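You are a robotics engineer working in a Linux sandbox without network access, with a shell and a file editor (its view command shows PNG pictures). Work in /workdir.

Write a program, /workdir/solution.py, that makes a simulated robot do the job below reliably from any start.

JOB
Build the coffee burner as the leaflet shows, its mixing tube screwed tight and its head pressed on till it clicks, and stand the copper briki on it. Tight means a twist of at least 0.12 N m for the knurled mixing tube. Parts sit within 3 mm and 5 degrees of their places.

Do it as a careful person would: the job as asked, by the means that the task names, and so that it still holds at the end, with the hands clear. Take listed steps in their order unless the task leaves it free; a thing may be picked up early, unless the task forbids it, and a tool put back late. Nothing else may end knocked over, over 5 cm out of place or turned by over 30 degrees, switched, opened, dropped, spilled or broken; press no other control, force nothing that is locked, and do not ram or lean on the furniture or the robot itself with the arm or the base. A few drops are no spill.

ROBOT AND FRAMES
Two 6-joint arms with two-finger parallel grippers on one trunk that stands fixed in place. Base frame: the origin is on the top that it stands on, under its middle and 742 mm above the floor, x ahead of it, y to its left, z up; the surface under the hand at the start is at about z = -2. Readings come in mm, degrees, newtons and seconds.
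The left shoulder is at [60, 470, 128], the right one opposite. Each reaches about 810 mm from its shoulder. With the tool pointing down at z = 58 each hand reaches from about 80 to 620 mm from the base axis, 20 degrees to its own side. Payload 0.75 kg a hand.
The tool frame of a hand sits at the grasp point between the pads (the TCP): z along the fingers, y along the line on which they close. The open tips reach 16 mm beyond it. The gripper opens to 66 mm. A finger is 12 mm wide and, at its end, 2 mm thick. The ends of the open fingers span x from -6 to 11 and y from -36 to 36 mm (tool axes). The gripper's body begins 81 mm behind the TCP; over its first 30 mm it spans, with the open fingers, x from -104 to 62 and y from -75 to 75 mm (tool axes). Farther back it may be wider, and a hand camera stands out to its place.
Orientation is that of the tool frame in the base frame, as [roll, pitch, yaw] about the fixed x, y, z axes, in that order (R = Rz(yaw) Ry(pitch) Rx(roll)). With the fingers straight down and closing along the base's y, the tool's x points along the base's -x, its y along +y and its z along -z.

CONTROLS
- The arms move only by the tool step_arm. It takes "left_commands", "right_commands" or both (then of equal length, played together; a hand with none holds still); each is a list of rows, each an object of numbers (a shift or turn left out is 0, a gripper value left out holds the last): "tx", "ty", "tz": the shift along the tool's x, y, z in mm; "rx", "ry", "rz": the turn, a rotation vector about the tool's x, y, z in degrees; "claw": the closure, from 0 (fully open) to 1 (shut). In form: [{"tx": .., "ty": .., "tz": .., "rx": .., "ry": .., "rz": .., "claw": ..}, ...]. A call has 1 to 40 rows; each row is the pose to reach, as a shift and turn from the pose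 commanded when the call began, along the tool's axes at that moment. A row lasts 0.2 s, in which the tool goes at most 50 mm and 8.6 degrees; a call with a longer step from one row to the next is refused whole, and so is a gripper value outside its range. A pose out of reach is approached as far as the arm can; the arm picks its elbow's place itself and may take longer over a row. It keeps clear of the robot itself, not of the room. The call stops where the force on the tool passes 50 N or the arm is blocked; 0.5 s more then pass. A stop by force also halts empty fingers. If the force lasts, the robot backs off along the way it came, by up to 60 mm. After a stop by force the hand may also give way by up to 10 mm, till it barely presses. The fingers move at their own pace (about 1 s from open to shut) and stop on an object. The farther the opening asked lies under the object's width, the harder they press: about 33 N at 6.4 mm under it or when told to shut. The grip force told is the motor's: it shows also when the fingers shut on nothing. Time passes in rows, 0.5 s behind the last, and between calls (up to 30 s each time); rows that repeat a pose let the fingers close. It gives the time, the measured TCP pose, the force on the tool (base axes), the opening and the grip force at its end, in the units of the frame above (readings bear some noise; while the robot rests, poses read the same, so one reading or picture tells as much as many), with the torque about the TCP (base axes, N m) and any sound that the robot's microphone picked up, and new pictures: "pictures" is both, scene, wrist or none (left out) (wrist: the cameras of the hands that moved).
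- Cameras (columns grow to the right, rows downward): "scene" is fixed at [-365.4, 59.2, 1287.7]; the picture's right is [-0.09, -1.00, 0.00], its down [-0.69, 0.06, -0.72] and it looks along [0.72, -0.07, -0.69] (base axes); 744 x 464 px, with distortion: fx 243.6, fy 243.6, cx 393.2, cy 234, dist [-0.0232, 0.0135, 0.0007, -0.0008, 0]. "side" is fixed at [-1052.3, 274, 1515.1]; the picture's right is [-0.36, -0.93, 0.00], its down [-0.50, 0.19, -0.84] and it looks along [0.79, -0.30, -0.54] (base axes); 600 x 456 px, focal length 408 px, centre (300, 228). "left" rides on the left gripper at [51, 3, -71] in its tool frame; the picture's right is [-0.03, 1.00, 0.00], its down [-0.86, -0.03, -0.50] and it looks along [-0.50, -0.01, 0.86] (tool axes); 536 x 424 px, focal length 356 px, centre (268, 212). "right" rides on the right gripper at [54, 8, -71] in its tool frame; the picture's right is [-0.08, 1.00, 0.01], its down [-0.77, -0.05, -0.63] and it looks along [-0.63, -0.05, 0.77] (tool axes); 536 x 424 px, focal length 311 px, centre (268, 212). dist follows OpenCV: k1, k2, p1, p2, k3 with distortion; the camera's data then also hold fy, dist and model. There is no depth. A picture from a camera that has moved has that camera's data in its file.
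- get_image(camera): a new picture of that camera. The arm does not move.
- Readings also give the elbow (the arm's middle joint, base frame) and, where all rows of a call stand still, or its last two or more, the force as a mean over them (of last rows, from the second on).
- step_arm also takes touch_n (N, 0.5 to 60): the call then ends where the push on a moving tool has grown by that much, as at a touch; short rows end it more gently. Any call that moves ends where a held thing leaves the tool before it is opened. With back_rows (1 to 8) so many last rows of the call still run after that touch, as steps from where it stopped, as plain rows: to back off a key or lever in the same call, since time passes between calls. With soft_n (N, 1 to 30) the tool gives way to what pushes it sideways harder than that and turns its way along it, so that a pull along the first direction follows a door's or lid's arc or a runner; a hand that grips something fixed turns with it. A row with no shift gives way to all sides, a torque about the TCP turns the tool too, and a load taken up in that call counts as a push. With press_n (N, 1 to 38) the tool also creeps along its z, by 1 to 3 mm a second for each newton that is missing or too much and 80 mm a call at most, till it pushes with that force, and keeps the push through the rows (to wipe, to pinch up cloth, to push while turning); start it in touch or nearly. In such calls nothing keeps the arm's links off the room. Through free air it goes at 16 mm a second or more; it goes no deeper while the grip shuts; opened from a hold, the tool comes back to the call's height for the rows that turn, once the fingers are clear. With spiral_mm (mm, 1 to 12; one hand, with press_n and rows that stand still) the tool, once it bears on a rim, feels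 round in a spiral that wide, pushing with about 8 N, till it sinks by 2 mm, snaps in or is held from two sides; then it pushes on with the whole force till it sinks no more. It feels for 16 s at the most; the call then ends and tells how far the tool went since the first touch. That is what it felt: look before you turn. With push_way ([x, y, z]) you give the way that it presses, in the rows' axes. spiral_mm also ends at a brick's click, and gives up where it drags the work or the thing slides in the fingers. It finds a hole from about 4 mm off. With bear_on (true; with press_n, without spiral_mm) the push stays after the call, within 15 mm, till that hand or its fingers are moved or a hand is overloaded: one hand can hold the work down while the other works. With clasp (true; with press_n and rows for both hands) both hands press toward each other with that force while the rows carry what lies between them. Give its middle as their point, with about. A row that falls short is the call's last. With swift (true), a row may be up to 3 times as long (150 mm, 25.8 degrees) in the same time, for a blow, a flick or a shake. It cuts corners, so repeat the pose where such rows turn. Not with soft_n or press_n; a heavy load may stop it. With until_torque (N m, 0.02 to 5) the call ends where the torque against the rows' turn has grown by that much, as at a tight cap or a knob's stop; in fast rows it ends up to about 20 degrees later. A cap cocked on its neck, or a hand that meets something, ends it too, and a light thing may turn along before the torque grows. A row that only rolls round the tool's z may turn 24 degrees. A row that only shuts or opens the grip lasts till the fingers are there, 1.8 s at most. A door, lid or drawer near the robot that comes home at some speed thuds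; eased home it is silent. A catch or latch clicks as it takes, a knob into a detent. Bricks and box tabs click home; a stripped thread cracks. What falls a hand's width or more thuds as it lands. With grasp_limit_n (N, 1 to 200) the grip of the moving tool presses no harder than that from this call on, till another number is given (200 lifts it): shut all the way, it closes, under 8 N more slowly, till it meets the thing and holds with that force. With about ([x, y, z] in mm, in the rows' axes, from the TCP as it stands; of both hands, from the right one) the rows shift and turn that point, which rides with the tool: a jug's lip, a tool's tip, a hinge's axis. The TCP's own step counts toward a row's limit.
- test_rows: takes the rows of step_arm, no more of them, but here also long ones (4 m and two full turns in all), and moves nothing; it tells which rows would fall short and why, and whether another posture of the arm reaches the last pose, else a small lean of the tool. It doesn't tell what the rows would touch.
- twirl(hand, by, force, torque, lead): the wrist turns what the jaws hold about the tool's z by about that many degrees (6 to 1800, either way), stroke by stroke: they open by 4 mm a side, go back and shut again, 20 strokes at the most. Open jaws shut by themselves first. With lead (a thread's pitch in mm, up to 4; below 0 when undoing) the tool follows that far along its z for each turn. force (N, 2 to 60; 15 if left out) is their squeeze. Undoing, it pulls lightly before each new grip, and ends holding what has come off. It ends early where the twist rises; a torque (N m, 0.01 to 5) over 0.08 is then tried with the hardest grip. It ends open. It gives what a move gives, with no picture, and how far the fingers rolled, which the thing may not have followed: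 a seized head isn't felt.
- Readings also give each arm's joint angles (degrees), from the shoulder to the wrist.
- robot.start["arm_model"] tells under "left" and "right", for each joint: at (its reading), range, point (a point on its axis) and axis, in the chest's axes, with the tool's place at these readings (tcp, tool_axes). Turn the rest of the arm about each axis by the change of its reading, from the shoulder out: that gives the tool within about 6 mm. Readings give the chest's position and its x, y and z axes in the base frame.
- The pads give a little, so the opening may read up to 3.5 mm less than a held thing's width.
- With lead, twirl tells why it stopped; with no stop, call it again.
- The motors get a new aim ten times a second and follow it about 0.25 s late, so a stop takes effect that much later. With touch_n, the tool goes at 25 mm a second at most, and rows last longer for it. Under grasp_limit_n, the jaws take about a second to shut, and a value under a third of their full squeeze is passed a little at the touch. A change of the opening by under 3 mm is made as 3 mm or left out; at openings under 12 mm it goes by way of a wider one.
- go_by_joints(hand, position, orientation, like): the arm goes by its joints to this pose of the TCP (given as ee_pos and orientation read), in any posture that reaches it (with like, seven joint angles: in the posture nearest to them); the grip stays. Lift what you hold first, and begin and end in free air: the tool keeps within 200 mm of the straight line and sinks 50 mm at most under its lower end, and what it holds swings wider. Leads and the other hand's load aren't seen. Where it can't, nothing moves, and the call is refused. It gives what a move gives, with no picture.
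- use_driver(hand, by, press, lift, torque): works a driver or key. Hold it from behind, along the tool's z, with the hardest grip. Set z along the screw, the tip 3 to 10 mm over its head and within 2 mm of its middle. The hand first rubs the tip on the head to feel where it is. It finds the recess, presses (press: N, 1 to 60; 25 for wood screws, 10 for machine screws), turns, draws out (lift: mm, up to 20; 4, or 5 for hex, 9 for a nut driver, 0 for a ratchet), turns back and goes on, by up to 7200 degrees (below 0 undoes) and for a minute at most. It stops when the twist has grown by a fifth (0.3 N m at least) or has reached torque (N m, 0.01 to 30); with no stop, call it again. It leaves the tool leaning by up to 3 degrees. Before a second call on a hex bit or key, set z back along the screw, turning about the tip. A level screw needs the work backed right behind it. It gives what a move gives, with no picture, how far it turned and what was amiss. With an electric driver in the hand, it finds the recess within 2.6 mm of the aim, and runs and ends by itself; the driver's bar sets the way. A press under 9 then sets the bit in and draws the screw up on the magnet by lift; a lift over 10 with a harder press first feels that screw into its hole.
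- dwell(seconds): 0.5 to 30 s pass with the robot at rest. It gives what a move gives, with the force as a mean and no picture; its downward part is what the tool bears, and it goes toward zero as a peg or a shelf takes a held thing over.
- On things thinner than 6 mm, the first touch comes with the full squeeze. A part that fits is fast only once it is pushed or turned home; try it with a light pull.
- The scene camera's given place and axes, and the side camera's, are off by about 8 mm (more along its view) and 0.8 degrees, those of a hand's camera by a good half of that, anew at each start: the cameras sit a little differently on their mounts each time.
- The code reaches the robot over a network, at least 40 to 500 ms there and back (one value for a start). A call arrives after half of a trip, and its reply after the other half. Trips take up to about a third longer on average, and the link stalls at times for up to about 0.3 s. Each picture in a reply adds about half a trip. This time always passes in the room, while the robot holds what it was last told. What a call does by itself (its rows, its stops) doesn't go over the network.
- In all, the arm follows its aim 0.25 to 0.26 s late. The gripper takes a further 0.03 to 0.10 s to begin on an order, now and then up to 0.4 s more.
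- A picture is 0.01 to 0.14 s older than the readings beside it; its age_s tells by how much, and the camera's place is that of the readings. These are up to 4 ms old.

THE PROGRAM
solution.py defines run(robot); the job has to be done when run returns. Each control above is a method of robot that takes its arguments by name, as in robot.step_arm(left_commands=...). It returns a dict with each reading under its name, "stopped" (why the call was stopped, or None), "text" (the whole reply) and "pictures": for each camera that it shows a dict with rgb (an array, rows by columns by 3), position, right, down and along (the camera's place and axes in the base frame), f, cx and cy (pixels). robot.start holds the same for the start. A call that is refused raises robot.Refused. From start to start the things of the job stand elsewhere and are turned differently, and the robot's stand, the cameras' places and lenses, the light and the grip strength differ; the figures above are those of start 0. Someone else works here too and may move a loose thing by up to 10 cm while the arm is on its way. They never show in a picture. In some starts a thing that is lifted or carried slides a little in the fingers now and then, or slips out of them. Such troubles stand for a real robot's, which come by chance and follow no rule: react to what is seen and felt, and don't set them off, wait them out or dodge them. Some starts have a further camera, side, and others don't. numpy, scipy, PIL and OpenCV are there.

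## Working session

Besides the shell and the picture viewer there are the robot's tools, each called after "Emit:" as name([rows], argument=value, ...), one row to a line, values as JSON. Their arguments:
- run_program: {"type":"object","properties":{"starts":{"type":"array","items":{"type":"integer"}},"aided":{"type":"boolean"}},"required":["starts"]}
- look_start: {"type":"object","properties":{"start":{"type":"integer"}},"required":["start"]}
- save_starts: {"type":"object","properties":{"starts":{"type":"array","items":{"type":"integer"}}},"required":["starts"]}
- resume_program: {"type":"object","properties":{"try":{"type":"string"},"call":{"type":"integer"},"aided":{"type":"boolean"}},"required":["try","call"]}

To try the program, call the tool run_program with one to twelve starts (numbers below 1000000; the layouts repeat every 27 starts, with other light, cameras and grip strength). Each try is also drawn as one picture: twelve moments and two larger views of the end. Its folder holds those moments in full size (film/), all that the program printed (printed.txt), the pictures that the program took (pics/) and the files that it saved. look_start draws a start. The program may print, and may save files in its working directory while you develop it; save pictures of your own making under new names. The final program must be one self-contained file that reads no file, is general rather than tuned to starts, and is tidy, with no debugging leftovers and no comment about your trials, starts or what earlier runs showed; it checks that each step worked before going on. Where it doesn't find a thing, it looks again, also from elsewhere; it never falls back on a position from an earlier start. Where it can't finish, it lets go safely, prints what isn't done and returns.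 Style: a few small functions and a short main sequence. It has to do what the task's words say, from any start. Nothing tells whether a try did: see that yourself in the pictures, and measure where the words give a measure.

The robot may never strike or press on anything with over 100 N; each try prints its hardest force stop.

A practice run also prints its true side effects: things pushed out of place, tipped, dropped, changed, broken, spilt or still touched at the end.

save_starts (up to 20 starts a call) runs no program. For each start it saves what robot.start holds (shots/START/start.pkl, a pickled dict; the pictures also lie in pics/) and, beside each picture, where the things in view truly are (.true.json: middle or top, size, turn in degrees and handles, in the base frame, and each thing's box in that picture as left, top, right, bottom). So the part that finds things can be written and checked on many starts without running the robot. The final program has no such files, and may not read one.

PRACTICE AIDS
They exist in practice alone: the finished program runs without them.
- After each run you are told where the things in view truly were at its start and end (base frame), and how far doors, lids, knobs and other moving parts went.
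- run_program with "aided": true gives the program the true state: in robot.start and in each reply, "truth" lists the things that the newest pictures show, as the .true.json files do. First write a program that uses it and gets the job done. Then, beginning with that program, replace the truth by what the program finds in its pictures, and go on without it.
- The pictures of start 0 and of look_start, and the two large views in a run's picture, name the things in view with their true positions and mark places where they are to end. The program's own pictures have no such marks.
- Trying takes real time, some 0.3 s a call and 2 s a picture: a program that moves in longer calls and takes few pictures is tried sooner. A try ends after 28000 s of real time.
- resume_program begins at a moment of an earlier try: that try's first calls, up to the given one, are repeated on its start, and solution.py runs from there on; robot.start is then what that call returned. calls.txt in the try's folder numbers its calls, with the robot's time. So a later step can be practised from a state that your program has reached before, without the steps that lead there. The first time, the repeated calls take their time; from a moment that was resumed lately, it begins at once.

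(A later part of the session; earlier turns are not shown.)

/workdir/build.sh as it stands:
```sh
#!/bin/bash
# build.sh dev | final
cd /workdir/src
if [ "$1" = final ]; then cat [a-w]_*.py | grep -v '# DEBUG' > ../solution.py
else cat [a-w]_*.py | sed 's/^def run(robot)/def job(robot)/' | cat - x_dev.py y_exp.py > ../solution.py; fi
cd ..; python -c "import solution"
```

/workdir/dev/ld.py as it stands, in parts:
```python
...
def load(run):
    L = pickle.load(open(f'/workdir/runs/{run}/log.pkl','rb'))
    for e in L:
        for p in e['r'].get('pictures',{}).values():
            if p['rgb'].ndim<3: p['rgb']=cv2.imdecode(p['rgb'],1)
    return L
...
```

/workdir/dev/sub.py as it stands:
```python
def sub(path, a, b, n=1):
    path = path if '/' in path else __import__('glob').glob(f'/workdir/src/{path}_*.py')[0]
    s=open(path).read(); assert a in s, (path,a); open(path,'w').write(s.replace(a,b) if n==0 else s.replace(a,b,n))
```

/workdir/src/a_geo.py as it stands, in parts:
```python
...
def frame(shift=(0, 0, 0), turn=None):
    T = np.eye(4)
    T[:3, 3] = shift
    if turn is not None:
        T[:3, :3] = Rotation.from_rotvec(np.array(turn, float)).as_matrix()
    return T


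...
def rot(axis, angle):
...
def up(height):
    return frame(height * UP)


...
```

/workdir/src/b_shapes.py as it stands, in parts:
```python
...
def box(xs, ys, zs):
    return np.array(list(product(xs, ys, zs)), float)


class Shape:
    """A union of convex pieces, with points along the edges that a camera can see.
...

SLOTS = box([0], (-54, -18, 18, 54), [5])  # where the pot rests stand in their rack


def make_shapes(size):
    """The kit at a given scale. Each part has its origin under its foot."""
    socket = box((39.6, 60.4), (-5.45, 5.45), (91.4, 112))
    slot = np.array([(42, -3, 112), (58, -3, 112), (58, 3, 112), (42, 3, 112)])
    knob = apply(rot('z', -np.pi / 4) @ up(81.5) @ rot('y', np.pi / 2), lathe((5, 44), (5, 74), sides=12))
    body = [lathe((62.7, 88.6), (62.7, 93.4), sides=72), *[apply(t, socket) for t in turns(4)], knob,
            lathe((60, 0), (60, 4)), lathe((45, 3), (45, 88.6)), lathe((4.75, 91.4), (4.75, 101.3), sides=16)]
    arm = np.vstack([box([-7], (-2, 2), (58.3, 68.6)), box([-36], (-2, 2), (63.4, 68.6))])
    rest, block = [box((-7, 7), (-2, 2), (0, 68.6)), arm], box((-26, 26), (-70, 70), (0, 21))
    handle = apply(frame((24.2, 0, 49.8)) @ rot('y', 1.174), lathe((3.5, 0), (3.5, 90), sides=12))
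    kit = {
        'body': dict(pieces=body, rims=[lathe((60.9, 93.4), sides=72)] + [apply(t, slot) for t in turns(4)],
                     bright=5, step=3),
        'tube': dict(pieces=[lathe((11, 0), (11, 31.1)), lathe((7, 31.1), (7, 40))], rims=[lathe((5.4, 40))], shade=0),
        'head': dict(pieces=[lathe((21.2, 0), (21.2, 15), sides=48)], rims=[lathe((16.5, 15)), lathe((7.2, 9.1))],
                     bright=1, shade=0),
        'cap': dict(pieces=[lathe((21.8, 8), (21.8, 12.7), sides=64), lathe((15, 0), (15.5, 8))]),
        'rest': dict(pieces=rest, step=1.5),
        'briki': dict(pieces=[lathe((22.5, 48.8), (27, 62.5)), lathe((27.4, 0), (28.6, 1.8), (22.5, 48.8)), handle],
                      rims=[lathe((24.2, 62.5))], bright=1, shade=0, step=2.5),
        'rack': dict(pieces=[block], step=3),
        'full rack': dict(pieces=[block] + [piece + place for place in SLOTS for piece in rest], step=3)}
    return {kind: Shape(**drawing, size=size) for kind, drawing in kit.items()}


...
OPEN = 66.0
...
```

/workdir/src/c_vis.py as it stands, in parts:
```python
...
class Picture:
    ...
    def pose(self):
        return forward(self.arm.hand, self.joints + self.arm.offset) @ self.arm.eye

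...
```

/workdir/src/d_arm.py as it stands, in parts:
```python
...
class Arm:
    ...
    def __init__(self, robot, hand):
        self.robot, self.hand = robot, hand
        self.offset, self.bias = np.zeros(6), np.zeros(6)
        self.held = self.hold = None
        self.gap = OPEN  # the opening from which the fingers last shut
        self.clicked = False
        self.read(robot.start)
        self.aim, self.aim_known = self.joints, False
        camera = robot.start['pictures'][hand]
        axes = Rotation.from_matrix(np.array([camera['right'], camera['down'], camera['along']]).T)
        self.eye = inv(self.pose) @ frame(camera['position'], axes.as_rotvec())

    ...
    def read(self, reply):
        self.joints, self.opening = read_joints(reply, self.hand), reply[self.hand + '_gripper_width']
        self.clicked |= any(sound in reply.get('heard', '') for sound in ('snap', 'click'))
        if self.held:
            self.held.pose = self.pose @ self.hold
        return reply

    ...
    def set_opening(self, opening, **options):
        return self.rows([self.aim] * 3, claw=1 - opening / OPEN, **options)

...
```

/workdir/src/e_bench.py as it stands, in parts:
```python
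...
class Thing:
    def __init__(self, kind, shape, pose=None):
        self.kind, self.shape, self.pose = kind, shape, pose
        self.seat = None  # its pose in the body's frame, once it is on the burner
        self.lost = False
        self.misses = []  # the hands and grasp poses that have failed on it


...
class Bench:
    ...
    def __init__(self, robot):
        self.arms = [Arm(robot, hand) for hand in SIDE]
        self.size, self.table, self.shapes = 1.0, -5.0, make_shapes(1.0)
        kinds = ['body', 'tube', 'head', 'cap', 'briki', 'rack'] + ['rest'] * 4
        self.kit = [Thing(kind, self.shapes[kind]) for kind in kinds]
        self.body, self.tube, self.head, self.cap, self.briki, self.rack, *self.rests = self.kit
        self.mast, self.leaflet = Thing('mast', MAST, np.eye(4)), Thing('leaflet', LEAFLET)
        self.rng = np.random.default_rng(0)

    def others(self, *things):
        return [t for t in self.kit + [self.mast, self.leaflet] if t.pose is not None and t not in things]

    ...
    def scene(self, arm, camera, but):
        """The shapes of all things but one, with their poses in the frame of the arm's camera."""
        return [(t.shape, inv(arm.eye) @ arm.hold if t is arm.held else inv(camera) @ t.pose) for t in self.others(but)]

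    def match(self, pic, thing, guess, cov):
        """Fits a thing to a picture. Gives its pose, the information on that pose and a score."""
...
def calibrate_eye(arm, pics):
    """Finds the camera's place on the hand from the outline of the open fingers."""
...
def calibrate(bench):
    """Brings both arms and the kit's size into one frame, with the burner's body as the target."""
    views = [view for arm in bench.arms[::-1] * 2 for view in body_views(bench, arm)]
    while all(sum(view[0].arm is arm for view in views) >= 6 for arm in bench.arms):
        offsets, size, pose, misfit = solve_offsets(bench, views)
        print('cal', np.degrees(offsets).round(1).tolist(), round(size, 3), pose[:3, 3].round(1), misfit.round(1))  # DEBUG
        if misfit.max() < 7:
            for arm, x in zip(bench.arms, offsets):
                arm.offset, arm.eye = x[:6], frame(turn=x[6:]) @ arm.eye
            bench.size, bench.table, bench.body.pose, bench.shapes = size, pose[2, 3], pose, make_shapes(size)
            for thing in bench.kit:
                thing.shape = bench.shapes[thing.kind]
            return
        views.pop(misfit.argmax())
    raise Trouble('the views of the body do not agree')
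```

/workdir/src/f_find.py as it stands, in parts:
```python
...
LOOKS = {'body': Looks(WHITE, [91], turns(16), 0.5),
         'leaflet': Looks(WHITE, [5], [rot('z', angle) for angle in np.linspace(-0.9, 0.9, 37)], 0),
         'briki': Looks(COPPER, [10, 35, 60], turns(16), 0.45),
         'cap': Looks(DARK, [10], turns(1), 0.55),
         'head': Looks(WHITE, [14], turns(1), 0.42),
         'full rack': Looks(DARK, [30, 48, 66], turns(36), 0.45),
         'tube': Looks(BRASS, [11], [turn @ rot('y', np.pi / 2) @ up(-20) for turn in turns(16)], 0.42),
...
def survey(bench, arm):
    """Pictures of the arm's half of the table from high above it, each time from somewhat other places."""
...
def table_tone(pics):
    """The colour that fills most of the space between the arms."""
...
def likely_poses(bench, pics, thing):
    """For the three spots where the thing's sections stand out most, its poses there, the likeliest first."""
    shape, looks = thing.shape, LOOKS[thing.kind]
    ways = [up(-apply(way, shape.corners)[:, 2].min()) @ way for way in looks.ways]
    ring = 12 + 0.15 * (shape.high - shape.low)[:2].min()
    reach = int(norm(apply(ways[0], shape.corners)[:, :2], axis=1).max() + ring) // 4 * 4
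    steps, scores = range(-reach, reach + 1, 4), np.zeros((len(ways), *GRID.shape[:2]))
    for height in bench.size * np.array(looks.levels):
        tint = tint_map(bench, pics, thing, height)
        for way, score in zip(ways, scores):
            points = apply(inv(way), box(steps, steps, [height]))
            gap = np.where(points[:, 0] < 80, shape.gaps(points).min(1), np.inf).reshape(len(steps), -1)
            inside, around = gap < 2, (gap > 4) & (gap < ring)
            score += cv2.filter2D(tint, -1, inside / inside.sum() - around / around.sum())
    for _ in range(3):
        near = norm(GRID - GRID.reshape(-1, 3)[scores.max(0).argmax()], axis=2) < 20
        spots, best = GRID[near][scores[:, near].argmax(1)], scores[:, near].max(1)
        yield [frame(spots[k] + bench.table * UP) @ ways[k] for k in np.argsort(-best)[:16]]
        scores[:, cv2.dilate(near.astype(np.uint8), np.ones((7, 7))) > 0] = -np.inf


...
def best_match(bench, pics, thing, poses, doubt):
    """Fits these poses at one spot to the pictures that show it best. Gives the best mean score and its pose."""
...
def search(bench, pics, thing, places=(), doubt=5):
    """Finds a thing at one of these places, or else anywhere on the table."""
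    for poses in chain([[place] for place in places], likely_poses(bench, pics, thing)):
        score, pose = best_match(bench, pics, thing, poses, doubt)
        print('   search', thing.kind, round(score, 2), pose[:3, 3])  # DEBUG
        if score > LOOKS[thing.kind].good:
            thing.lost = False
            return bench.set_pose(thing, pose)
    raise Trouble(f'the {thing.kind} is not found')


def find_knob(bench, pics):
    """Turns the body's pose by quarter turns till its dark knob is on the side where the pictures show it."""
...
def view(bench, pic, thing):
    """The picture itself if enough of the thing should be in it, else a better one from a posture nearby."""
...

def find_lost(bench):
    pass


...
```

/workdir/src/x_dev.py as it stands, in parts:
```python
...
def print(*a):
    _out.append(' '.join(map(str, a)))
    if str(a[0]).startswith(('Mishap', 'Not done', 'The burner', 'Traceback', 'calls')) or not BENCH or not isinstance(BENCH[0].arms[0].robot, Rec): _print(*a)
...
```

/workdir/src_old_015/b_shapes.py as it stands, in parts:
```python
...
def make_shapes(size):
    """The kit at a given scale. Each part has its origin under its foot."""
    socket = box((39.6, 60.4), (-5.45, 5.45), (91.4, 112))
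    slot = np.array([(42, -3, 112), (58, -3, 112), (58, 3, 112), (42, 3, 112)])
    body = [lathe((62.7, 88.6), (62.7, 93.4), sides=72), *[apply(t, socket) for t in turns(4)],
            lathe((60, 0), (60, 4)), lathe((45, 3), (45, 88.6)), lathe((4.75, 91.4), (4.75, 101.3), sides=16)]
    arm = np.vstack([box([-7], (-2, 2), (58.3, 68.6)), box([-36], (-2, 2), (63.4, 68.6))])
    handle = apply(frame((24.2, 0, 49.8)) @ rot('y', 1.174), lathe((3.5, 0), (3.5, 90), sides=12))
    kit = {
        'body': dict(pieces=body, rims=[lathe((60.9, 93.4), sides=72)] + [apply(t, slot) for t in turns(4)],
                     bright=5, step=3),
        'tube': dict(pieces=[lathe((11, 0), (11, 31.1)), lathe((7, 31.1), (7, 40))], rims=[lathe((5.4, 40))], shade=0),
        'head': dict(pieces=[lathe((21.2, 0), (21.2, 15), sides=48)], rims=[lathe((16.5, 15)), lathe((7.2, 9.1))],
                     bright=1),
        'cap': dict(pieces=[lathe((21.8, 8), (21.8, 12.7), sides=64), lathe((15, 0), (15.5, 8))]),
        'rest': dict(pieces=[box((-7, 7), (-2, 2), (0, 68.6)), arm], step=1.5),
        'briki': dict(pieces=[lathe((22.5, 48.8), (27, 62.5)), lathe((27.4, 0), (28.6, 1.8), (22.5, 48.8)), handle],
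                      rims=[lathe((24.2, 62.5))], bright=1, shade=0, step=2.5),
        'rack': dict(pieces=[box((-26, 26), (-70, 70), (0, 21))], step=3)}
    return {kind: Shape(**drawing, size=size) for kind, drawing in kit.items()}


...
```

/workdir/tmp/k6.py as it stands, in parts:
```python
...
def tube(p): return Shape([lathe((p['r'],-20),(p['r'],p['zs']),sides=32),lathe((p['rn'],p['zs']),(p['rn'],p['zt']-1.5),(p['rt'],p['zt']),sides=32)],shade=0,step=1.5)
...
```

```bash
cd /workdir && cat src/g_plan.py src/h_skill.py src/i_main.py
```

```text
# ---------------------------------------------------------------- choosing the next move

Grasp = namedtuple('Grasp', 'pose width gap cost')  # pose: the tool in the part's frame; gap: the opening before
Move = namedtuple('Move', 'cost arm grasp start goal seat')  # seat: the goal in the body's frame, or None

BRUSH = -5  # how far a hand that has to put something down may be in the way of its neighbours
ROUND = ('tube', 'head', 'cap')
LEANS = [0, 12, -12, 25, -25, 41, -41, 49, -49]
# The ways to take each part, at size 1: the width between the pads, the point between them, how far the finger
# tips reach past that point, the sides to take it from, the leans about the closing line, the play and a cost.
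GRIPS = dict(
    tube=[(22, (0, 0, 20), 7, turns(1), LEANS + [70, -70, 90, -90, 110, -110, 130, -130], 14, 0),
          (22, (0, 0, 20), 5, turns(1), LEANS, 10, 2),
          (40, (0, 0, 20), 7, [rot('x', np.pi / 2), rot('x', -np.pi / 2)], [0], 12, 2)],
    head=[(42.4, (0, 0, 8.5), 4.5, turns(1), LEANS, 14, 0)],
    cap=[(43.6, (0, 0, 10.4), 4.5, turns(1), LEANS, 14, 0)],
    rest=[(42.5, (-14.5, 0, 66), 7, turns(4)[1::2], LEANS, 10, 0), (4, (0, 0, 60), 7, turns(2), LEANS, 12, 2.5)],
    briki=[(52, (0, 0, 61.5), 11, turns(16), LEANS, 18, 0)])


def grasps(bench, thing):
    for width, point, past, sides, leans, play, cost in GRIPS[thing.kind]:
        gap = min(OPEN, width * bench.size + play)
        balls = hand_balls(gap)
        for side, lean in product(sides, np.radians(leans)):
            pose = frame(bench.size * np.array(point)) @ side @ rot('y', np.pi + lean) @ frame((-3.3, 0, past - 15.5))
            if (thing.shape.gaps(apply(pose, balls[:, :3])).min(1) - balls[:, 3]).min() > 2:
                yield Grasp(pose, width * bench.size, gap, cost)


def stance(bench, arm, grasp, thing, pose):
    """The cost of bringing a grasp down on a thing at this pose, and the pose, turned to suit if the thing is round."""
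    options, tips = [], np.vstack(fingers(grasp.gap))
    for turn in turns(24 if thing.kind in ROUND else 1):
        T = pose @ turn @ grasp.pose
        if T[2, 2] < -0.62 and apply(T, tips)[:, 2].min() > apply(pose, thing.shape.corners)[:, 2].min() - 1:
            qs = [inverse(arm.hand, T), inverse(arm.hand, up(50) @ T)]
            options.append((max(map(strain, qs)) + 2 * np.arccos(min(1, -T[2, 2])) ** 2, pose @ turn, qs))
    best = np.inf, pose
    for cost, pose, qs in sorted(options, key=lambda option: option[0]):
        if cost + 0.3 < best[0]:
            gap = min(bench.clearance(arm, q, grasp.gap, [thing]) for q in qs)
            if gap > (BRUSH if arm.held else 0.5):
                best = min(best, (cost + (3 / gap if gap > 1 else 5 - 2 * gap), pose), key=lambda option: option[0])
    return best[0] + grasp.cost / 2, best[1]


def free_spots(bench, thing):
    """Clear places on the table between the arms."""
    spots = box(np.arange(50, 301, 50), np.arange(-300, 301, 50), [bench.table])
    room = np.min([t.shape.gaps(apply(inv(t.pose), spots + z * UP)).min(1)
                   for t in bench.others(thing) for z in (5, 70)], 0)
    return [frame(spot) for spot in spots[room > 50]]


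def free_sockets(bench):
    seats = [turn @ frame(bench.size * np.array([50, 0, 89.7])) for turn in turns(4)]
    return [seat for seat in seats if all(rest.seat is None or apart(rest.seat, seat) > 1 for rest in bench.rests)]


def stopovers(bench, thing):
    """Where a thing may be put down to change the grasp or the arm: (pose, seat on the body or None)."""
    if thing.kind == 'rest':
        return [(bench.body.pose @ seat, seat) for seat in free_sockets(bench)]
    ways = turns(4 if thing is bench.briki else 1)
    if thing is bench.tube:
        ways += [turn @ frame(bench.size * np.array([-20, 0, 11])) @ rot('y', np.pi / 2) for turn in turns(6)]
    return [(spot @ way, None) for spot in free_spots(bench, thing) for way in ways]


def next_move(bench, thing, seat):
    """The first move of the easiest way to bring a thing to its seat, by two stopovers at most."""
    keys = [(arm, Grasp(inv(arm.hold), arm.opening, arm.gap, 0)) for arm in bench.arms if arm.held]
    holding = bool(keys)
    keys += product(bench.arms, grasps(bench, thing))

    def weigh(pose):
        costs, poses = zip(*[stance(bench, arm, grasp, thing, pose) for arm, grasp in keys])
        return np.array(costs), poses

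    first, starts = (np.where(np.arange(len(keys)), np.inf, 0), [thing.pose]) if holding else weigh(thing.pose)
    first = first + [sum(3 for hand, T in thing.misses if hand == a.hand and norm(T - g.pose) < 3) for a, g in keys]
    places, tables = [(bench.body.pose @ seat, seat)], [weigh(bench.body.pose @ seat)]
    if (first + tables[0][0]).min() > 8:
        places += stopovers(bench, thing)
        tables += [weigh(pose) for pose, _ in places[1:]]
    costs = np.array([table[0] for table in tables])
    hops = (costs[:, None] + costs).min(2) + 3
    remaining = np.r_[0, np.minimum(hops[0], (hops + hops[0]).min(1))[1:]]
    total = first + costs + remaining[:, None]
    place, key = np.unravel_index(total.argmin(), total.shape)
    return Move(total.min(), *keys[key], starts[key], tables[place][1][key], places[place][1])


def next_rest(bench):
    """The hardest free socket, while the others can still serve as stopovers, and the rest that suits it best."""
    rests, sockets = [rest for rest in bench.rests if rest.seat is None], free_sockets(bench)
    costs = np.array([[next_move(bench, rest, seat).cost for rest in rests] for seat in sockets])
    hardest = np.where(np.isfinite(costs), costs, 0).max(1).argmax()
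    return rests[costs[hardest].argmin()], sockets[hardest]


def roll_range(bench, arm):
    """The longest free run of the last joint's angles with the hand upright on the tube."""
    q, runs = inverse(arm.hand, bench.body.pose @ up(116 * bench.size) @ rot('y', np.pi)), [[]]
    for q[5] in np.radians(np.arange(-150, 151, 10)):
        above = inverse(arm.hand, up(45) @ forward(arm.hand, q))
        if all(strain(p) < np.inf and bench.clearance(arm, p, 36, [bench.tube, bench.head]) > 4 for p in (q, above)):
            runs[-1].append(q[5])
        else:
            runs.append([])
    return max(runs, key=len)


def upright_hand(bench):
    """The arm that works best straight over the burner, and the angles to which its last joint can go there."""
    arm, rolls = max([(arm, roll_range(bench, arm)) for arm in bench.arms],
                     key=lambda option: len(option[1]) - norm(shoulder(option[0].hand) - bench.body.pose[:3, 3]) / 30)
    if len(rolls) < 6:
        raise Trouble('no hand has room over the burner')
    return arm, rolls


# ---------------------------------------------------------------- handling the parts

ENTRY = dict(tube=6.5, head=0, cap=6, rest=22, briki=0)  # how deep each part drops into its seat


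def descend(bench, arm, tool, across):
    bench.travel(arm, inverse(arm.hand, up(40) @ tool))
    for height, bound in ((18, 2.0), (4, across), (0, across)):
        arm.slide(up(height) @ tool)
        arm.settle(up(height) @ tool, 10 * UP, bound, 1 + height / 6)
    print('   #%d down' % arm.robot.n, unframe(inv(tool) @ arm.pose) * np.repeat([1, 57.3], 3))  # DEBUG


def grip(arm, thing, width):
    arm.gap = arm.opening
    arm.set_opening(0)
    print('   #%d grip' % arm.robot.n, arm.opening, round(arm.opening - width, 1))  # DEBUG
    if not -8 < arm.opening - width < 3:
        raise Trouble(f'the fingers did not close on the {thing.kind}')


def release(arm):
    """Takes the load off, opens as wide as before the grip and rises."""
    arm.press(0)
    arm.held = None
    arm.set_opening(arm.gap)
    arm.slide(up(40) @ arm.pose)


def pick(bench, arm, thing, grasp):
    planned = thing.pose
    arm.set_opening(grasp.gap)
    bench.travel(arm, inverse(arm.hand, up(45) @ planned @ grasp.pose))
    look(bench, view(bench, arm.picture(), thing), thing, (5, 5, 2, 0.008, 0.008, 0.1))
    q = inverse(arm.hand, thing.pose @ grasp.pose)
    if apart(thing.pose, planned) > 8 or strain(q) == np.inf or bench.clearance(arm, q, ignore=[thing]) < 0:
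        return
    descend(bench, arm, thing.pose @ grasp.pose, 1.0)
    grip(arm, thing, grasp.width)
    hold = inv(arm.pose) @ thing.pose
    hold[1, 3] -= (hold @ grasp.pose)[1, 3]
    arm.held, arm.hold, thing.seat = thing, hold, None
    arm.slide(up(45) @ arm.pose)


def lower(arm, goal, entry):
    """Lowers the held thing to its goal. If it has to enter a seat, it is wiggled till it drops in."""
    thing = arm.held

    def height():
        return thing.pose[2, 3] - goal[2, 3]

    def rep(tag): print('   #%d' % arm.robot.n, tag, thing.pose[:3, 3] - goal[:3, 3], np.degrees(unframe(thing.pose @ inv(goal))[3:]), arm.robot.last.get(arm.hand + '_force'))  # DEBUG
    rep('over')  # DEBUG
    for radius in (0, 1.5, 2.5, 3.5, 2.0):
        if radius:
            arm.wiggle(thing.pose[:3, 3], goal[:3, 3], radius)
        arm.sink(max(0, height() - entry) + 7)
        rep(f'sunk {radius}')  # DEBUG
        if not entry:
            return
        if height() < entry - 3.3:
            arm.sink(max(0, height()) + 3)
            rep('down')  # DEBUG
            return
    raise Trouble(f'the {thing.kind} does not go into its seat')


def put(bench, arm, goal, seated):
    """Sets the held thing down on the table, or into its seat on the body, and lets go."""
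    thing, seat = arm.held, inv(bench.body.pose) @ goal
    entry = ENTRY[thing.kind] * bench.size * seated
    bench.travel(arm, inverse(arm.hand, up(entry + 26) @ goal @ inv(arm.hold)))
    pic = arm.picture()
    look_in_hand(bench, pic)
    if seated:
        look_at_body(bench, view(bench, pic, bench.body))
        goal = bench.body.pose @ seat
    q = inverse(arm.hand, goal @ inv(arm.hold))
    if strain(q) == np.inf or bench.clearance(arm, q, ignore=[thing]) < BRUSH:
        return
    tool = up(entry + 4) @ goal @ inv(arm.hold)
    bench.travel(arm, inverse(arm.hand, up(20) @ tool))
    arm.slide(up(1) @ tool)
    arm.settle(tool, arm.hold[:3, 3], 0.5 if seated else 3, 2.5)
    lower(arm, goal, entry)
    release(arm)
    thing.pose = goal
    if seated:
        check_seat(bench, arm, thing, seat)


def check_seat(bench, arm, thing, seat):
    """Looks whether a part that was just let go sits where it belongs."""
    thing.seat = seat
    if bench.clearance(arm, arm.q, OPEN) > 3:
        arm.set_opening(OPEN)
    pic = view(bench, arm.picture(), bench.body)
    look_at_body(bench, pic, 0.15)
    thing.seat = None
    look(bench, pic, thing, (2, 2, 2, 0.03, 0.03, 0.03))
    off = unframe(inv(bench.body.pose @ seat) @ thing.pose)
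    print('   seat', thing.kind, off * np.repeat([1, 57.3], 3))  # DEBUG
    across, height, tilt, turn = (1.8, 4, 0.07, 0.055) if thing is bench.briki else (3, 6, 0.12, 0.2)
    if norm(off[:2]) > across or abs(off[2]) > height or norm(off[3:5]) > tilt or abs(off[5]) > turn:
        raise Trouble(f'the {thing.kind} does not sit right')
    thing.seat = seat


def mount(bench, thing, seat):
    """Brings a part to its seat, a pose in the body's frame."""
    for _ in range(8):
        if thing.seat is not None and apart(thing.seat, seat) < 10:
            return
        move = next_move(bench, thing, seat)
        mark(bench, f'{thing.kind} cost {move.cost:.1f} {move.arm.hand} lean {np.degrees(np.arccos(-move.grasp.pose[2, 2])):.0f} w {move.grasp.width:.1f} to {move.goal[:3, 3]}')  # DEBUG
        if move.cost == np.inf:
            thing.lost = True
            raise Trouble(f'no grasp brings the {thing.kind} to its seat')
        thing.misses.append((move.arm.hand, move.grasp.pose))
        if not move.arm.held:
            thing.pose = move.start
            pick(bench, move.arm, thing, move.grasp)
        if move.arm.held:
            put(bench, move.arm, move.goal, move.seat is not None)
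        thing.misses.pop()
    raise Trouble(f'the {thing.kind} takes too many moves')


def come_over(bench, arm, roll, opening, height, tip):
    """Brings the point `tip` of the upright hand onto the burner's axis."""
    def tool():
        q = inverse(arm.hand, bench.body.pose @ up(height * bench.size) @ rot('y', np.pi))
        return forward(arm.hand, np.r_[q[:5], roll]) @ frame(-np.array(tip))

    arm.set_opening(opening)
    bench.travel(arm, inverse(arm.hand, up(45) @ tool()))
    look_at_body(bench, arm.picture(), 0.15)
    descend(bench, arm, tool(), 0.7)


def screw_stroke(arm, end, idle):
    """Turns the gripped tube, bearing down so that the body stays put. Tells whether it has come tight."""
    floor, twists, heavy = arm.pose[2, 3] - 6, [0.04] * 4, 0
    arm.press(14)
    while arm.q[5] < end and arm.pose[2, 3] > floor and heavy < 26:
        level = max(np.mean(twists[-3:]), twists[-1] - 0.015)
        twists.append(arm.roll(0.02 if level > 0.09 else 0.05 if level > 0.035 else 0.17) - idle)
        heavy += level > 0.09
        if level > 0.09 and heavy in (12, 19):
            arm.press(heavy + 7)
        if arm.pose[2, 3] > floor and (np.mean(twists[-4:]) > 0.21 or heavy > 18 and np.mean(twists[-8:]) > 0.145):
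            print('      tight', round(idle, 3), np.array(twists[-24:]), heavy, round(arm.pose[2, 3] - floor, 1))  # DEBUG
            return True
    print('      stroke', round(idle, 3), np.mean(twists[4:]).round(3), np.array(twists[-12:]), len(twists), heavy, round(arm.pose[2, 3] - floor, 1))  # DEBUG
    return False


def tighten(bench):
    """Screws the tube down its stud, stroke by stroke, till it takes well over the asked twist."""
    mount(bench, bench.tube, up(94.8 * bench.size))
    arm, rolls = upright_hand(bench)
    mark(bench, f'tighten {arm.hand} {len(rolls)}')  # DEBUG
    for _ in range(2 + 150 // len(rolls)):
        come_over(bench, arm, rolls[0], 36, 116, (0, 0, 0))
        idle = np.mean([arm.roll(0.025) for _ in range(9)][1:])
        grip(arm, bench.tube, 22 * bench.size)
        tight = screw_stroke(arm, rolls[-1] - 0.17, idle)
        release(arm)
        if tight:
            bench.tube.seat = up(91.4 * bench.size)
            return look_at_body(bench, arm.picture(), 0.2)
    bench.tube.seat = None
    raise Trouble('the tube does not come tight')


def press_head(bench):
    """Sets the head on the tube's neck and presses it with the finger tips, ever harder, till it clicks."""
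    mount(bench, bench.head, up(129 * bench.size))
    arm, rolls = upright_hand(bench)
    mark(bench, f'press {arm.hand} {len(rolls)}')  # DEBUG
    come_over(bench, arm, np.median(rolls), 16 * bench.size, 143, (3.3, 0, 15.5))
    arm.sink(10)
    for force in (12, 20, 27, 33, 38, 42):
        clicked = any(a.clicked for a in bench.arms)
        r = arm.press(min(force, 20) if clicked else force)
        print('      press', force, r[arm.hand + '_force'], (inv(bench.body.pose) @ arm.pose @ up(15.5))[:3, 3] / bench.size)  # DEBUG
        if clicked:
            break
    arm.press(0)
    arm.slide(up(45) @ arm.pose)
    if not any(a.clicked for a in bench.arms):
        bench.head.seat = None
        raise Trouble('the head does not click on')
    bench.head.seat = up(124 * bench.size)


def back_off(bench):
    """After a mishap: lets go of what is not being carried, and lifts the hands clear."""
    for arm in bench.arms:
        if arm.held and arm.opening < 0.5:
            arm.held.lost = True
            arm.held = None
        if arm.pose[2, 3] < 250:
            arm.press(0)
            if not arm.held and arm.opening < arm.gap:
                arm.set_opening(arm.gap)
            arm.slide(up(35) @ arm.pose)


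# ---------------------------------------------------------------- the job

def persist(bench, step):
    """Does a step. After a mishap it backs off, finds what has gone astray and tries again."""
    for attempt in range(8):
        try:
            if attempt:
                back_off(bench)
                find_lost(bench)
            step(bench)
            return True
        except (Trouble, bench.arms[0].robot.Refused) as trouble:
            print('Mishap:', trouble)
            mishap(bench, attempt)  # DEBUG
    return False


def run(robot):
    bench = Bench(robot)
    steps = [('find the parts', get_bearings),
             ('screw the tube on tight', tighten),
             ('press the head on', press_head),
             ('lay the cap on', lambda b: mount(b, b.cap, up(133 * b.size))),
             *[(f'fit pot rest {n}', lambda b: mount(b, *next_rest(b))) for n in (1, 2, 3, 4)],
             ('stand the briki on', lambda b: mount(b, b.briki, up(158.3 * b.size)))]
    while steps and persist(bench, steps[0][1]):
        steps.pop(0)
    persist(bench, lambda b: [b.drive(arm, overhead(arm.hand, 0, 170, 320)) for arm in b.arms])
    print('Not done: ' + ', '.join(name for name, _ in steps) if steps else 'The burner is built and the briki is on it.')
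```

```bash
cd /workdir && cat src/x_dev.py src/y_exp.py; cat dev/det.py; cat tmp/t.py; cat dev/why.py; cat dev/sub.py; ls dev runs
```

```text
# ---------------------------------------------------------------- dev harness
import pickle, os, time, traceback
_print, _out = print, []
def print(*a):
    _out.append(' '.join(map(str, a)))
    if str(a[0]).startswith(('Mishap', 'Not done', 'The burner', 'Traceback', 'calls')) or not BENCH or not isinstance(BENCH[0].arms[0].robot, Rec): _print(*a)
np.set_printoptions(precision=2, suppress=True, linewidth=200)


class Rec:
    def __init__(s, robot):
        s.robot, s.start, s.Refused, s.log, s.n, s.fits = robot, robot.start, robot.Refused, [], 0, []
        s.keep('start', {}, robot.start)

    def keep(s, name, kw, r):
        c = {k: v for k, v in r.items() if k != 'pictures'}
        c['pictures'] = {k: dict(p, rgb=cv2.imencode('.png', np.ascontiguousarray(p['rgb']))[1]) for k, p in r.get('pictures', {}).items()}
        s.log.append(dict(name=name, kw=kw, r=c, n=s.n))
        s.last = r

    def __getattr__(s, name):
        if name.startswith('__'): raise AttributeError(name)
        def call(**kw):
            if BENCH: STATES[s.n] = pickle.dumps(state(BENCH[0]))
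            r = getattr(s.robot, name)(**kw)
            s.n += 1
            s.keep(name, kw, r)
            for l in r['text'].split('\n'):
                if l.startswith(('sound', 'heard')): print('   #%d' % s.n, l)
            return r
        return call


def state(bench):
    things = bench.kit + [bench.leaflet]
    return dict(size=bench.size, table=bench.table, things=[{k: v for k, v in t.__dict__.items() if k != 'shape'} for t in things],
                arms=[{k: (things.index(v) if k == 'held' and v else v) for k, v in a.__dict__.items() if k != 'robot'} for a in bench.arms])


def restore(robot, st):
    robot.start = dict(robot.start, pictures={h: dict(right=[1, 0, 0], down=[0, 1, 0], along=[0, 0, 1], position=[0, 0, 0]) for h in SIDE})
    bench = Bench(robot)
    bench.size, bench.table, bench.shapes = st['size'], st['table'], make_shapes(st['size'])
    things = bench.kit + [bench.leaflet]
    for t, d in zip(things, st['things']):
        t.__dict__.update(d); t.shape = bench.shapes.get(t.kind, t.shape)
    for a, d in zip(bench.arms, st['arms']):
        a.__dict__.update(d); a.held = None if d['held'] is None else things[d['held']]
    return bench


def mark(bench, name):
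    R = bench.arms[0].robot
    print(f'== #{R.n} {name}')


BENCH, STATES = [], {}
_init = Bench.__init__
def init(self, robot):
    _init(self, robot); BENCH[:] = [self]
Bench.__init__ = init
_match = Bench.match
def match(self, pic, thing, guess, cov):
    r = _match(self, pic, thing, guess, cov)
    R = self.arms[0].robot
    R.fits.append(dict(n=pic.n, kind=thing.kind, cam=pic.pose, guess=guess, cov=cov, pose=r[0], score=r[2], size=self.size, opening=pic.opening, eye=pic.arm.eye,
                       others=[(t.kind, t.pose) for t in self.others(thing)]))
    return r
Bench.match = match
_picture = Arm.picture
def picture(self, *a):
    p = _picture(self, *a); p.n = self.robot.n
    return p
Arm.picture = picture


def mishap(bench, attempt):
    R = bench.arms[0].robot
    print('   !! #%d' % R.n, [l for l in R.last['text'].split('\n') if not l.startswith(('left_', 'right_', 'chest', 'time', 'head pan'))], [a.opening for a in bench.arms])
    R.mishaps = R.__dict__.get('mishaps', 0) + 1
    if R.mishaps > MAX_MISHAPS: raise RuntimeError('too many mishaps')


def locate(bench, pics):
    R = bench.arms[0].robot
    kinds = [t.kind for t in bench.kit if t.lost]
    print('   truth', {t['name'] + str(t['centre']): (t['yaw'], t['tilt']) for e in R.log[pics[0].n - R.n - 1:] for t in e['r'].get('truth', []) if any(k in t['name'] for k in kinds)})
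    if 'rest' in kinds: raise RuntimeError('rest lost')
    old = bench.body.pose
    from_truth(bench, kinds, pics[0].n - R.n - 1)
    bench.set_pose(bench.body, bench.body.pose)
    for t in bench.kit: t.lost = False


def from_truth(bench, kinds=None, since=0):
    R = bench.arms[0].robot
    tr = {}
    for e in R.log[since:]:
        for t in e['r'].get('truth', []): tr[t['name']] = t
    s = bench.size
    for name, thing in (('burner body', bench.body), ('knurled mixing tube', bench.tube), ('burner head', bench.head), ('flame cap', bench.cap), ('copper briki', bench.briki), ('pot rest rack', bench.rack), ('leaflet', bench.leaflet)):
        if name not in tr or (kinds and thing.kind not in kinds): continue
        t = tr[name]
        T = frame((*t['centre'][:2], bench.table)) @ rot('z', np.radians(t['yaw']))
        if thing.kind == 'tube' and t['tilt'] > 45: T = T @ frame((-20 * s, 0, 11 * s)) @ rot('y', np.pi / 2)
        if thing.kind == 'briki': T = T @ frame((-40 * s, 0, 0))
        if thing.kind == 'leaflet': T = T @ rot('z', np.pi / 2) @ frame((-t['size'][1] / 2, 0, 0))
        thing.pose = T
        if thing.kind == 'rack':
            for k, r in enumerate(bench.rests): r.pose = T @ frame(s * np.array([0, 36 * (k - 1.5), 5]))


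def run(robot):
    R = Rec(robot)
    t0 = time.process_time()
    try:
        if RESUME:
            R.n, st = pickle.load(open(RESUME, 'rb')) if isinstance(RESUME, str) else (RESUME[1], pickle.loads(pickle.load(open(f'/workdir/runs/{RESUME[0]}/states.pkl', 'rb'))[RESUME[1]]))
            experiment(restore(R, st))
        else:
            job(R)
    except Exception:
        print('Traceback', traceback.format_exc()[-500:])
    finally:
        print('calls', R.n, 'cpu', round(time.process_time() - t0))
        open('out.txt', 'w').write('\n'.join(_out))
        STATES[R.n] = pickle.dumps(state(BENCH[0])); pickle.dump(STATES, open('states.pkl', 'wb'))
        pickle.dump(R.log, open('log.pkl', 'wb')); pickle.dump(R.fits, open('fits.pkl', 'wb'))


RESUME = None
MAX_MISHAPS = 6
import sys,glob,time; sys.path.insert(0,'/workdir/dev')
from why import *
NAMES={'body':'burner body','tube':'knurled mixing tube','head':'burner head','cap':'flame cap','briki':'copper briki','rack':'pot rest rack','leaflet':'leaflet'}
def setup(run,cal=True):
    L=load(run); st=pickle.load(open(f'/workdir/runs/{run}/states.pkl','rb'))
    ns=[e['n'] for e in L[1:] if e['r']['pictures']]
    n=next(n for n in sorted(st) if np.any(pickle.loads(st[n])['arms'][0]['offset'])) if cal else ns[15]+1
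    b=at(run,n); P=[]
    for e in L:
        if 'left_ee_pos' in e['r']:
            for a in b.arms: a.held=None; a.read(e['r'])
        if e['n']>n: break
        if e['n']:
            for a in b.arms:
                if a.hand in e['r']['pictures']: p=a.picture(e['r']); p.n=e['n']; P.append(p)
    for a in b.arms: a.table_tone=table_tone([p for p in P[:16] if p.arm is a])
    b.arms[0].robot.log=[e for e in L if e['n']<=ns[15]]; from_truth(b)
    truth={t.kind:t.pose for t in b.kit+[b.leaflet]}
    for t in b.kit+[b.leaflet]: t.pose=None
    return b,P,truth
RUNS=['024_start44','024_start45','024_start6','023_start9','023_start8','023_start1','016_start21']
import sys; sys.path.insert(0,'/workdir/dev')
from det import *
from sh import draw
ims=[]
for run in RUNS[int(sys.argv[1])::2]:
    out=run
    for cal in (0,1):
        b,PP,tr=setup(run,cal); P=PP[:16]
        full=Thing('full rack',b.shapes['full rack']); tr['full rack']=tr['rack']
        for t in ([b.body,b.leaflet,b.briki,b.cap,b.head,full,b.tube] if cal else [b.body]):
            if t is b.leaflet: t.pose=next(likely_poses(b,P,t))[0]; continue
            R=[best_match(b,P,t,p,5 if cal else 18) for p in likely_poses(b,P,t)]
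            out+=' | %s '%t.kind+' '.join('%.2f'%r[0] for i,r in enumerate(R) if not i or apart(r[1],R[0][1])>25); t.pose=R[0][1]
            if t is full: b.rack.pose=t.pose; out+=' flip %.2f'%best_match(b,P,Thing('full rack',t.shape),[t.pose@rot('z',np.pi)],5)[0]
        fl=b.tube.pose@up(31*b.size)@rot('x',np.pi); out+=' flip %.2f'%best_match(b,P,b.tube,[fl],5)[0] if cal else ''
        if cal and run=='016_start21':
            for p in P:
                if sight(b,p,p.pose,b.tube,b.tube.pose)>.5:
                    T,_,s=b.match(p,b.tube,b.tube.pose,spread(b.tube.pose,(5,5,2,.01,.01,.1))); im=cv2.resize(draw(p.rgb,[(b.tube.shape,inv(p.pose)@T,[])],p.f,scale=3,crop=True),(200,200)); cv2.putText(im,'%.2f'%s,(3,14),0,.5,(0,0,255),1); ims.append(im)
            show('a.png',ims,6)
    print(out,flush=True)
import sys; sys.path.insert(0,'/workdir/dev')
from off import *
def at(run,n): return restore(Fake(),pickle.loads(pickle.load(open(f'/workdir/runs/{run}/states.pkl','rb'))[n]))
def why(b,thing,top=8):
    out=[]
    for arm in b.arms:
        for g in grasps(b,thing):
            for turn in turns(24 if thing.kind in ROUND else 1):
                T=thing.pose@turn@g.pose
                if T[2,2]<-0.5 and abs(T[2,1])<0.3:
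                    qs=[inverse(arm.hand,T),inverse(arm.hand,up(50)@T)]
                    st=max(map(strain,qs))
                    if st<np.inf:
                        bl=hand_balls(g.gap); gg=MAST.gaps(apply(T,bl[:,:3]))-bl[:,3:]; i,j=np.unravel_index(gg.argmin(),gg.shape)
                        out.append((round(min(b.clearance(arm,q,g.gap,[thing]) for q in qs),1),arm.hand,round(g.width),round(np.degrees(np.arccos(-T[2,2]))),round(T[2,1],2),round(st,1),round(gg.min(),1),bl[i].round().tolist(),j))
    for o in sorted(out)[::-1][:top]: print(*o)
if __name__=='__main__':
    b=at(sys.argv[1],int(sys.argv[2])); print([np.degrees(a.offset).round(1) for a in b.arms],b.body.pose[:3,3]); why(b,getattr(b,sys.argv[3]),14)
def sub(path, a, b, n=1):
    path = path if '/' in path else __import__('glob').glob(f'/workdir/src/{path}_*.py')[0]
    s=open(path).read(); assert a in s, (path,a); open(path,'w').write(s.replace(a,b) if n==0 else s.replace(a,b,n))
dev:
cal.py
cat.sh
det.py
e2.py
e3.py
explib.py
kin.py
ld.py
mot.py
moved.py
ms.py
off.py
plantest.py
sh.py
shapefit.py
shapes.py
sub.py
top.py
tr.py
vis.py
why.py

runs:
003_start1
004_start1
005_start11
005_start17
005_start4
006_start40
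006_start41
006_start42
006_start43
007_start3
008_start3
009_start3
010_start3
011_start3
012_start3
013_start3
014_start3
015_start3
016_start1
016_start21
016_start6
016_start8
017_start21
018_start6
019_start6
020_start9
021_start9
023_start1
023_start6
023_start8
023_start9
024_start44
024_start45
024_start6
024_start9
```

```bash
cd /workdir && python - <<'E'
s=open('tmp/t.py').read()
s=s.replace("""        fl=b.tube.pose@up(31*b.size)@rot('x',np.pi); out+=' flip %.2f'%best_match(b,P,b.tube,[fl],5)[0] if cal else ''""","""        if cal: fl=b.tube.pose@up(31*b.size)@rot('x',np.pi); out+=' flip %.2f'%best_match(b,P,b.tube,[fl],5)[0]""")
open('tmp/t.py','w').write(s)
E
./build.sh; export OMP_NUM_THREADS=1; (timeout 550 python tmp/t.py 0 & timeout 550 python tmp/t.py 1; wait)
```

```text
024_start44 | body 0.64 | body 0.65 | briki 0.84 0.22 | cap 0.95 0.12 0.26 | head 0.81 0.15 0.19 | full rack 0.71 0.54 flip 0.40 | tube 0.77 0.35 flip 0.59
024_start45 | body 0.70 | body 0.71 | briki 0.90 0.29 0.24 | cap 0.98 0.21 0.23 | head 0.84 0.11 0.16 | full rack 0.83 0.21 0.36 flip 0.54 | tube 0.78 0.53 flip 0.64
024_start6 | body 0.65 | body 0.65 | briki 0.81 | cap 0.90 0.32 0.30 | head 0.77 0.11 0.10 | full rack 0.69 0.60 0.44 flip 0.42 | tube 0.70 0.32 flip 0.53
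023_start9 | body 0.57 | body 0.57 | briki 0.80 | cap 0.90 0.30 0.27 | head 0.74 0.09 0.14 | full rack 0.82 0.55 flip 0.47 | tube 0.72 0.25 0.46 flip 0.52
023_start8 | body 0.51 | body 0.52 | briki 0.77 0.23 | cap 0.83 0.27 0.22 | head 0.67 0.23 0.15 | full rack 0.69 0.54 0.47 flip 0.48 | tube 0.71 0.40 0.37 flip 0.53
023_start1 | body 0.68 | body 0.67 | briki 0.89 0.46 0.19 | cap 0.98 0.20 0.19 | head 0.89 0.20 0.10 | full rack 0.86 0.51 flip 0.55 | tube 0.76 0.25 0.39 flip 0.59
016_start21 | body 0.57 | body 0.57 | briki 0.85 | cap 0.88 0.14 0.15 | head 0.71 0.09 0.06 | full rack 0.86 0.51 0.36 flip 0.52 | tube 0.45 0.50 0.29 flip 0.39
```

View /workdir/tmp/a.png

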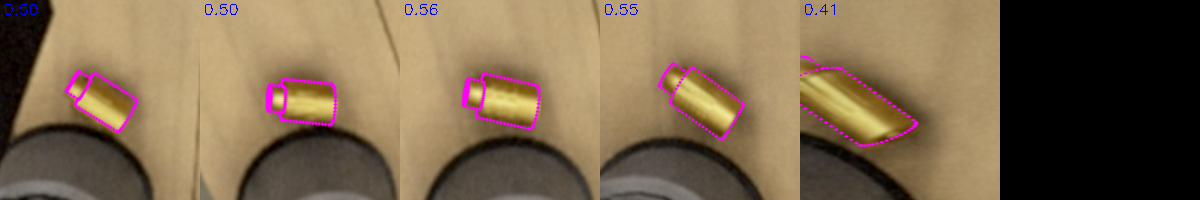

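```bash
cd /workdir && python - <<'E'
import sys; sys.path.insert(0,'dev')
from sub import sub
sub('b',"""        'rack': dict(pieces=[block], step=3),
        'full rack': dict(pieces=[block] + [piece + place for place in SLOTS for piece in rest], step=3)}""",
"""        'rack': dict(pieces=[box((-26, 26), (-70, 70), (0, 21))], step=3)}""")
sub('b',"""    rest, block = [box((-7, 7), (-2, 2), (0, 68.6)), arm], box((-26, 26), (-70, 70), (0, 21))
""","")
sub('b',"dict(pieces=rest, step=1.5)","dict(pieces=[box((-7, 7), (-2, 2), (0, 68.6)), arm], step=1.5)")
sub('b',"""SLOTS = box([0], (-54, -18, 18, 54), [5])  # where the pot rests stand in their rack


""","")
sub('d',"""        self.clicked = False
""","""        self.clicked = False
        self.table_tone = None  # the table's colour to its camera
""")
sub('e',"""        self.lost = False
""","""        self.slot = None  # its place in the rack, till it is set down elsewhere
        self.lost = False
""")
sub('e',"""        self.rng = np.random.default_rng(0)
""","""        self.rng = np.random.default_rng(0)
        self.overview = []  # pictures of the table that are yet to be searched
""")
sub('e',"""        return [(t.shape, inv(arm.eye) @ arm.hold if t is arm.held else inv(camera) @ t.pose) for t in self.others(but)]
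""","""        return [(t.shape, inv(arm.eye) @ arm.hold if t is arm.held else inv(camera) @ t.pose)
                for t in self.others(but) if not t.lost]
""")
sub('e',"""with the burner's body as the target.\"\"\"""","""with the body as the target. Gives its pictures.\"\"\"""")
sub('e',"""                thing.shape = bench.shapes[thing.kind]
            return
""","""                thing.shape = bench.shapes[thing.kind]
            return [view[0] for view in views]
""")
sub('f',"'full rack': Looks","'rack': Looks")
sub('f',"""        yield [frame(spots[k]""","""        print('      tint', round(best.max() / len(looks.levels), 1))  # DEBUG
        yield [frame(spots[k]""")
sub('f',"""        if score > LOOKS[thing.kind].good:
            thing.lost""","""        if score > LOOKS[thing.kind].good - 0.08:
            thing.lost""")
s=open('src/f_find.py').read()
s=s[:s.index('def find_lost')]+'''def find_rack(bench, pics):
    """Finds the rack together with the pot rests that stand in it."""
    rack, racked = bench.rack, [rest for rest in bench.rests if rest.slot is not None]
    whole = Thing('rack', Shape(rack.shape.pieces + [p + rest.slot for rest in racked for p in rest.shape.pieces], step=3))
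    for rest in racked:
        rest.pose = None
    search(bench, pics, whole, [rack.pose])
    rack.pose, rack.lost = whole.pose, False
    for rest in racked:
        rest.pose = rack.pose @ frame(rest.slot)


def find_lost(bench):
    """Searches the table for all that is not known to be in its place."""
    if not any(thing.lost for thing in bench.kit):
        return
    pics = bench.overview or [pic for arm in bench.arms for pic in survey(bench, arm)]
    bench.overview = []
    bench.rack.lost |= any(rest.lost and rest.slot is not None for rest in bench.rests)
    for thing in [thing for thing in bench.kit if thing.lost]:
        if thing is bench.rack:
            find_rack(bench, pics)
        else:
            search(bench, pics, thing, [thing.pose])
        if thing is bench.body:
            find_knob(bench, pics)
    report(bench, pics)  # DEBUG


def get_bearings(bench):
    """Looks over the table, finds the body and calibrates the cameras and the arms."""
    pics = []
    for arm in bench.arms:
        own = survey(bench, arm)
        calibrate_eye(arm, own)
        arm.table_tone = table_tone(own)
        pics += own
    search(bench, pics, bench.body, doubt=18)
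    bench.leaflet.pose = next(likely_poses(bench, pics, bench.leaflet))[0]
    find_knob(bench, calibrate(bench))
    bench.leaflet.pose = next(likely_poses(bench, pics, bench.leaflet))[0]
    for rest, y in zip(bench.rests, (-54, -18, 18, 54)):
        rest.slot = bench.size * np.array([0, y, 5])
    for thing in bench.kit:
        thing.lost = thing.pose is None and thing.slot is None
    bench.overview = pics


'''
open('src/f_find.py','w').write(s)
sub('f',"chain([[place] for place in places], likely","chain([[place] for place in places if place is not None], likely")
sub('f',"""    arm.set_opening(OPEN)
    for lookout""","""    if not arm.held:
        arm.set_opening(OPEN)
    for lookout""")
sub('e',"kinds = ['body', 'tube', 'head', 'cap', 'briki', 'rack'] + ['rest'] * 4","kinds = ['body', 'briki', 'cap', 'head', 'rack', 'tube'] + ['rest'] * 4")
sub('e',"self.body, self.tube, self.head, self.cap, self.briki, self.rack, *self.rests","self.body, self.briki, self.cap, self.head, self.rack, self.tube, *self.rests")
s=open('src/x_dev.py').read()
a,b=s.index('def locate'),s.index('def from_truth')
s=s[:a]+'''def report(bench, pics):
    R = bench.arms[0].robot
    tr = {}
    for e in R.log[pics[0].n - R.n - 1:]:
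        for t in e['r'].get('truth', []): tr[t['name']] = t
    print('   truth', {k: (t['centre'], t['yaw'], t['tilt']) for k, t in tr.items()})


'''+s[b:]
s=s.replace("""    things = bench.kit + [bench.leaflet]
""","""    things = [bench.body, bench.tube, bench.head, bench.cap, bench.briki, bench.rack, *bench.rests, bench.leaflet]
""")
open('src/x_dev.py','w').write(s)
E
./build.sh; cat shots/3/pics/*scene*.true.json | head -c 2500; python - <<'E'
import json,glob,collections
c=collections.Counter()
for f in glob.glob('/workdir/shots/*/pics/*scene*.true.json'):
    d=json.load(open(f)); d=d if isinstance(d,list) else d.get('things',d)
    for t in d: c[t['name']]+=1
print(c)
E
```

```text
{"time_s": 0.0, "things": [{"name": "burner body", "centre": [181.0, -9.0, 50.0], "size": [128.0, 128.0, 116.0], "yaw": 176.0, "tilt": 0, "foot_top_z": [-8.0, 108.0], "box": [282, 157, 367, 256]}, {"name": "flame cap", "centre": [122.0, 243.0, -2.0], "size": [45.0, 45.0, 13.0], "yaw": -31.0, "tilt": 0, "foot_top_z": [-8.0, 5.0], "box": [170, 266, 199, 293]}, {"name": "pot rest", "centre": [99.0, -127.0, 32.0], "size": [44.0, 4.0, 70.0], "yaw": -107.0, "tilt": 0, "foot_top_z": [-3.0, 67.0], "box": [395, 237, 425, 254]}, {"name": "pot rest", "centre": [135.0, -137.0, 32.0], "size": [44.0, 4.0, 70.0], "yaw": -107.0, "tilt": 0, "foot_top_z": [-3.0, 67.0], "box": [397, 215, 426, 233]}, {"name": "pot rest", "centre": [170.0, -148.0, 32.0], "size": [44.0, 4.0, 70.0], "yaw": -107.0, "tilt": 0, "foot_top_z": [-3.0, 67.0], "box": [399, 194, 427, 213]}, {"name": "pot rest", "centre": [206.0, -158.0, 32.0], "size": [44.0, 4.0, 70.0], "yaw": -107.0, "tilt": 0, "foot_top_z": [-3.0, 67.0], "box": [400, 174, 429, 194]}, {"name": "copper briki", "centre": [137.0, -310.0, 37.0], "size": [143.0, 60.0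, 90.0], "yaw": 6.0, "tilt": 0, "foot_top_z": [-8.0, 82.0], "box": [493, 158, 543, 255]}, {"name": "knurled mixing tube", "centre": [222.0, 143.0, 3.0], "size": [23.0, 23.0, 41.0], "yaw": -74.0, "tilt": 90, "foot_top_z": [-8.0, 15.0], "box": [226, 205, 252, 225]}, {"name": "burner head", "centre": [255.0, 348.0, 0.0], "size": [43.0, 43.0, 15.0], "yaw": 148.0, "tilt": 0, "foot_top_z": [-8.0, 8.0], "box": [108, 205, 138, 230]}, {"name": "leaflet", "centre": [462.0, -177.0, 120.0], "size": [406.0, 186.0, 256.0], "yaw": -101.0, "tilt": 0, "foot_top_z": [-8.0, 248.0], "box": [276, -10, 518, 124]}, {"name": "pot rest rack", "centre": [148.0, -157.0, 3.0], "size": [54.0, 144.0, 22.0], "yaw": -107.0, "tilt": 0, "foot_top_z": [-8.0, 14.0], "box": [398, 183, 435, 267]}, {"name": "ouzo glass", "centre": [354.0, -575.0, 47.0], "size": [52.0, 52.0, 109.0], "yaw": -68.0, "tilt": 0, "foot_top_z": [-8.0, 101.0], "box": [579, 48, 639, 111]}]}Counter({'pot rest': 236, 'burner body': 60, 'flame cap': 60, 'copper briki': 60, 'burner head': 60, 'knurled mixing tube': 59, 'pot rest rack': 59, 'leaflet': 48, 'ouzo glass': 37, 'cappuccino cup': 27, 'wine jug': 14, 'water glass': 1})
```

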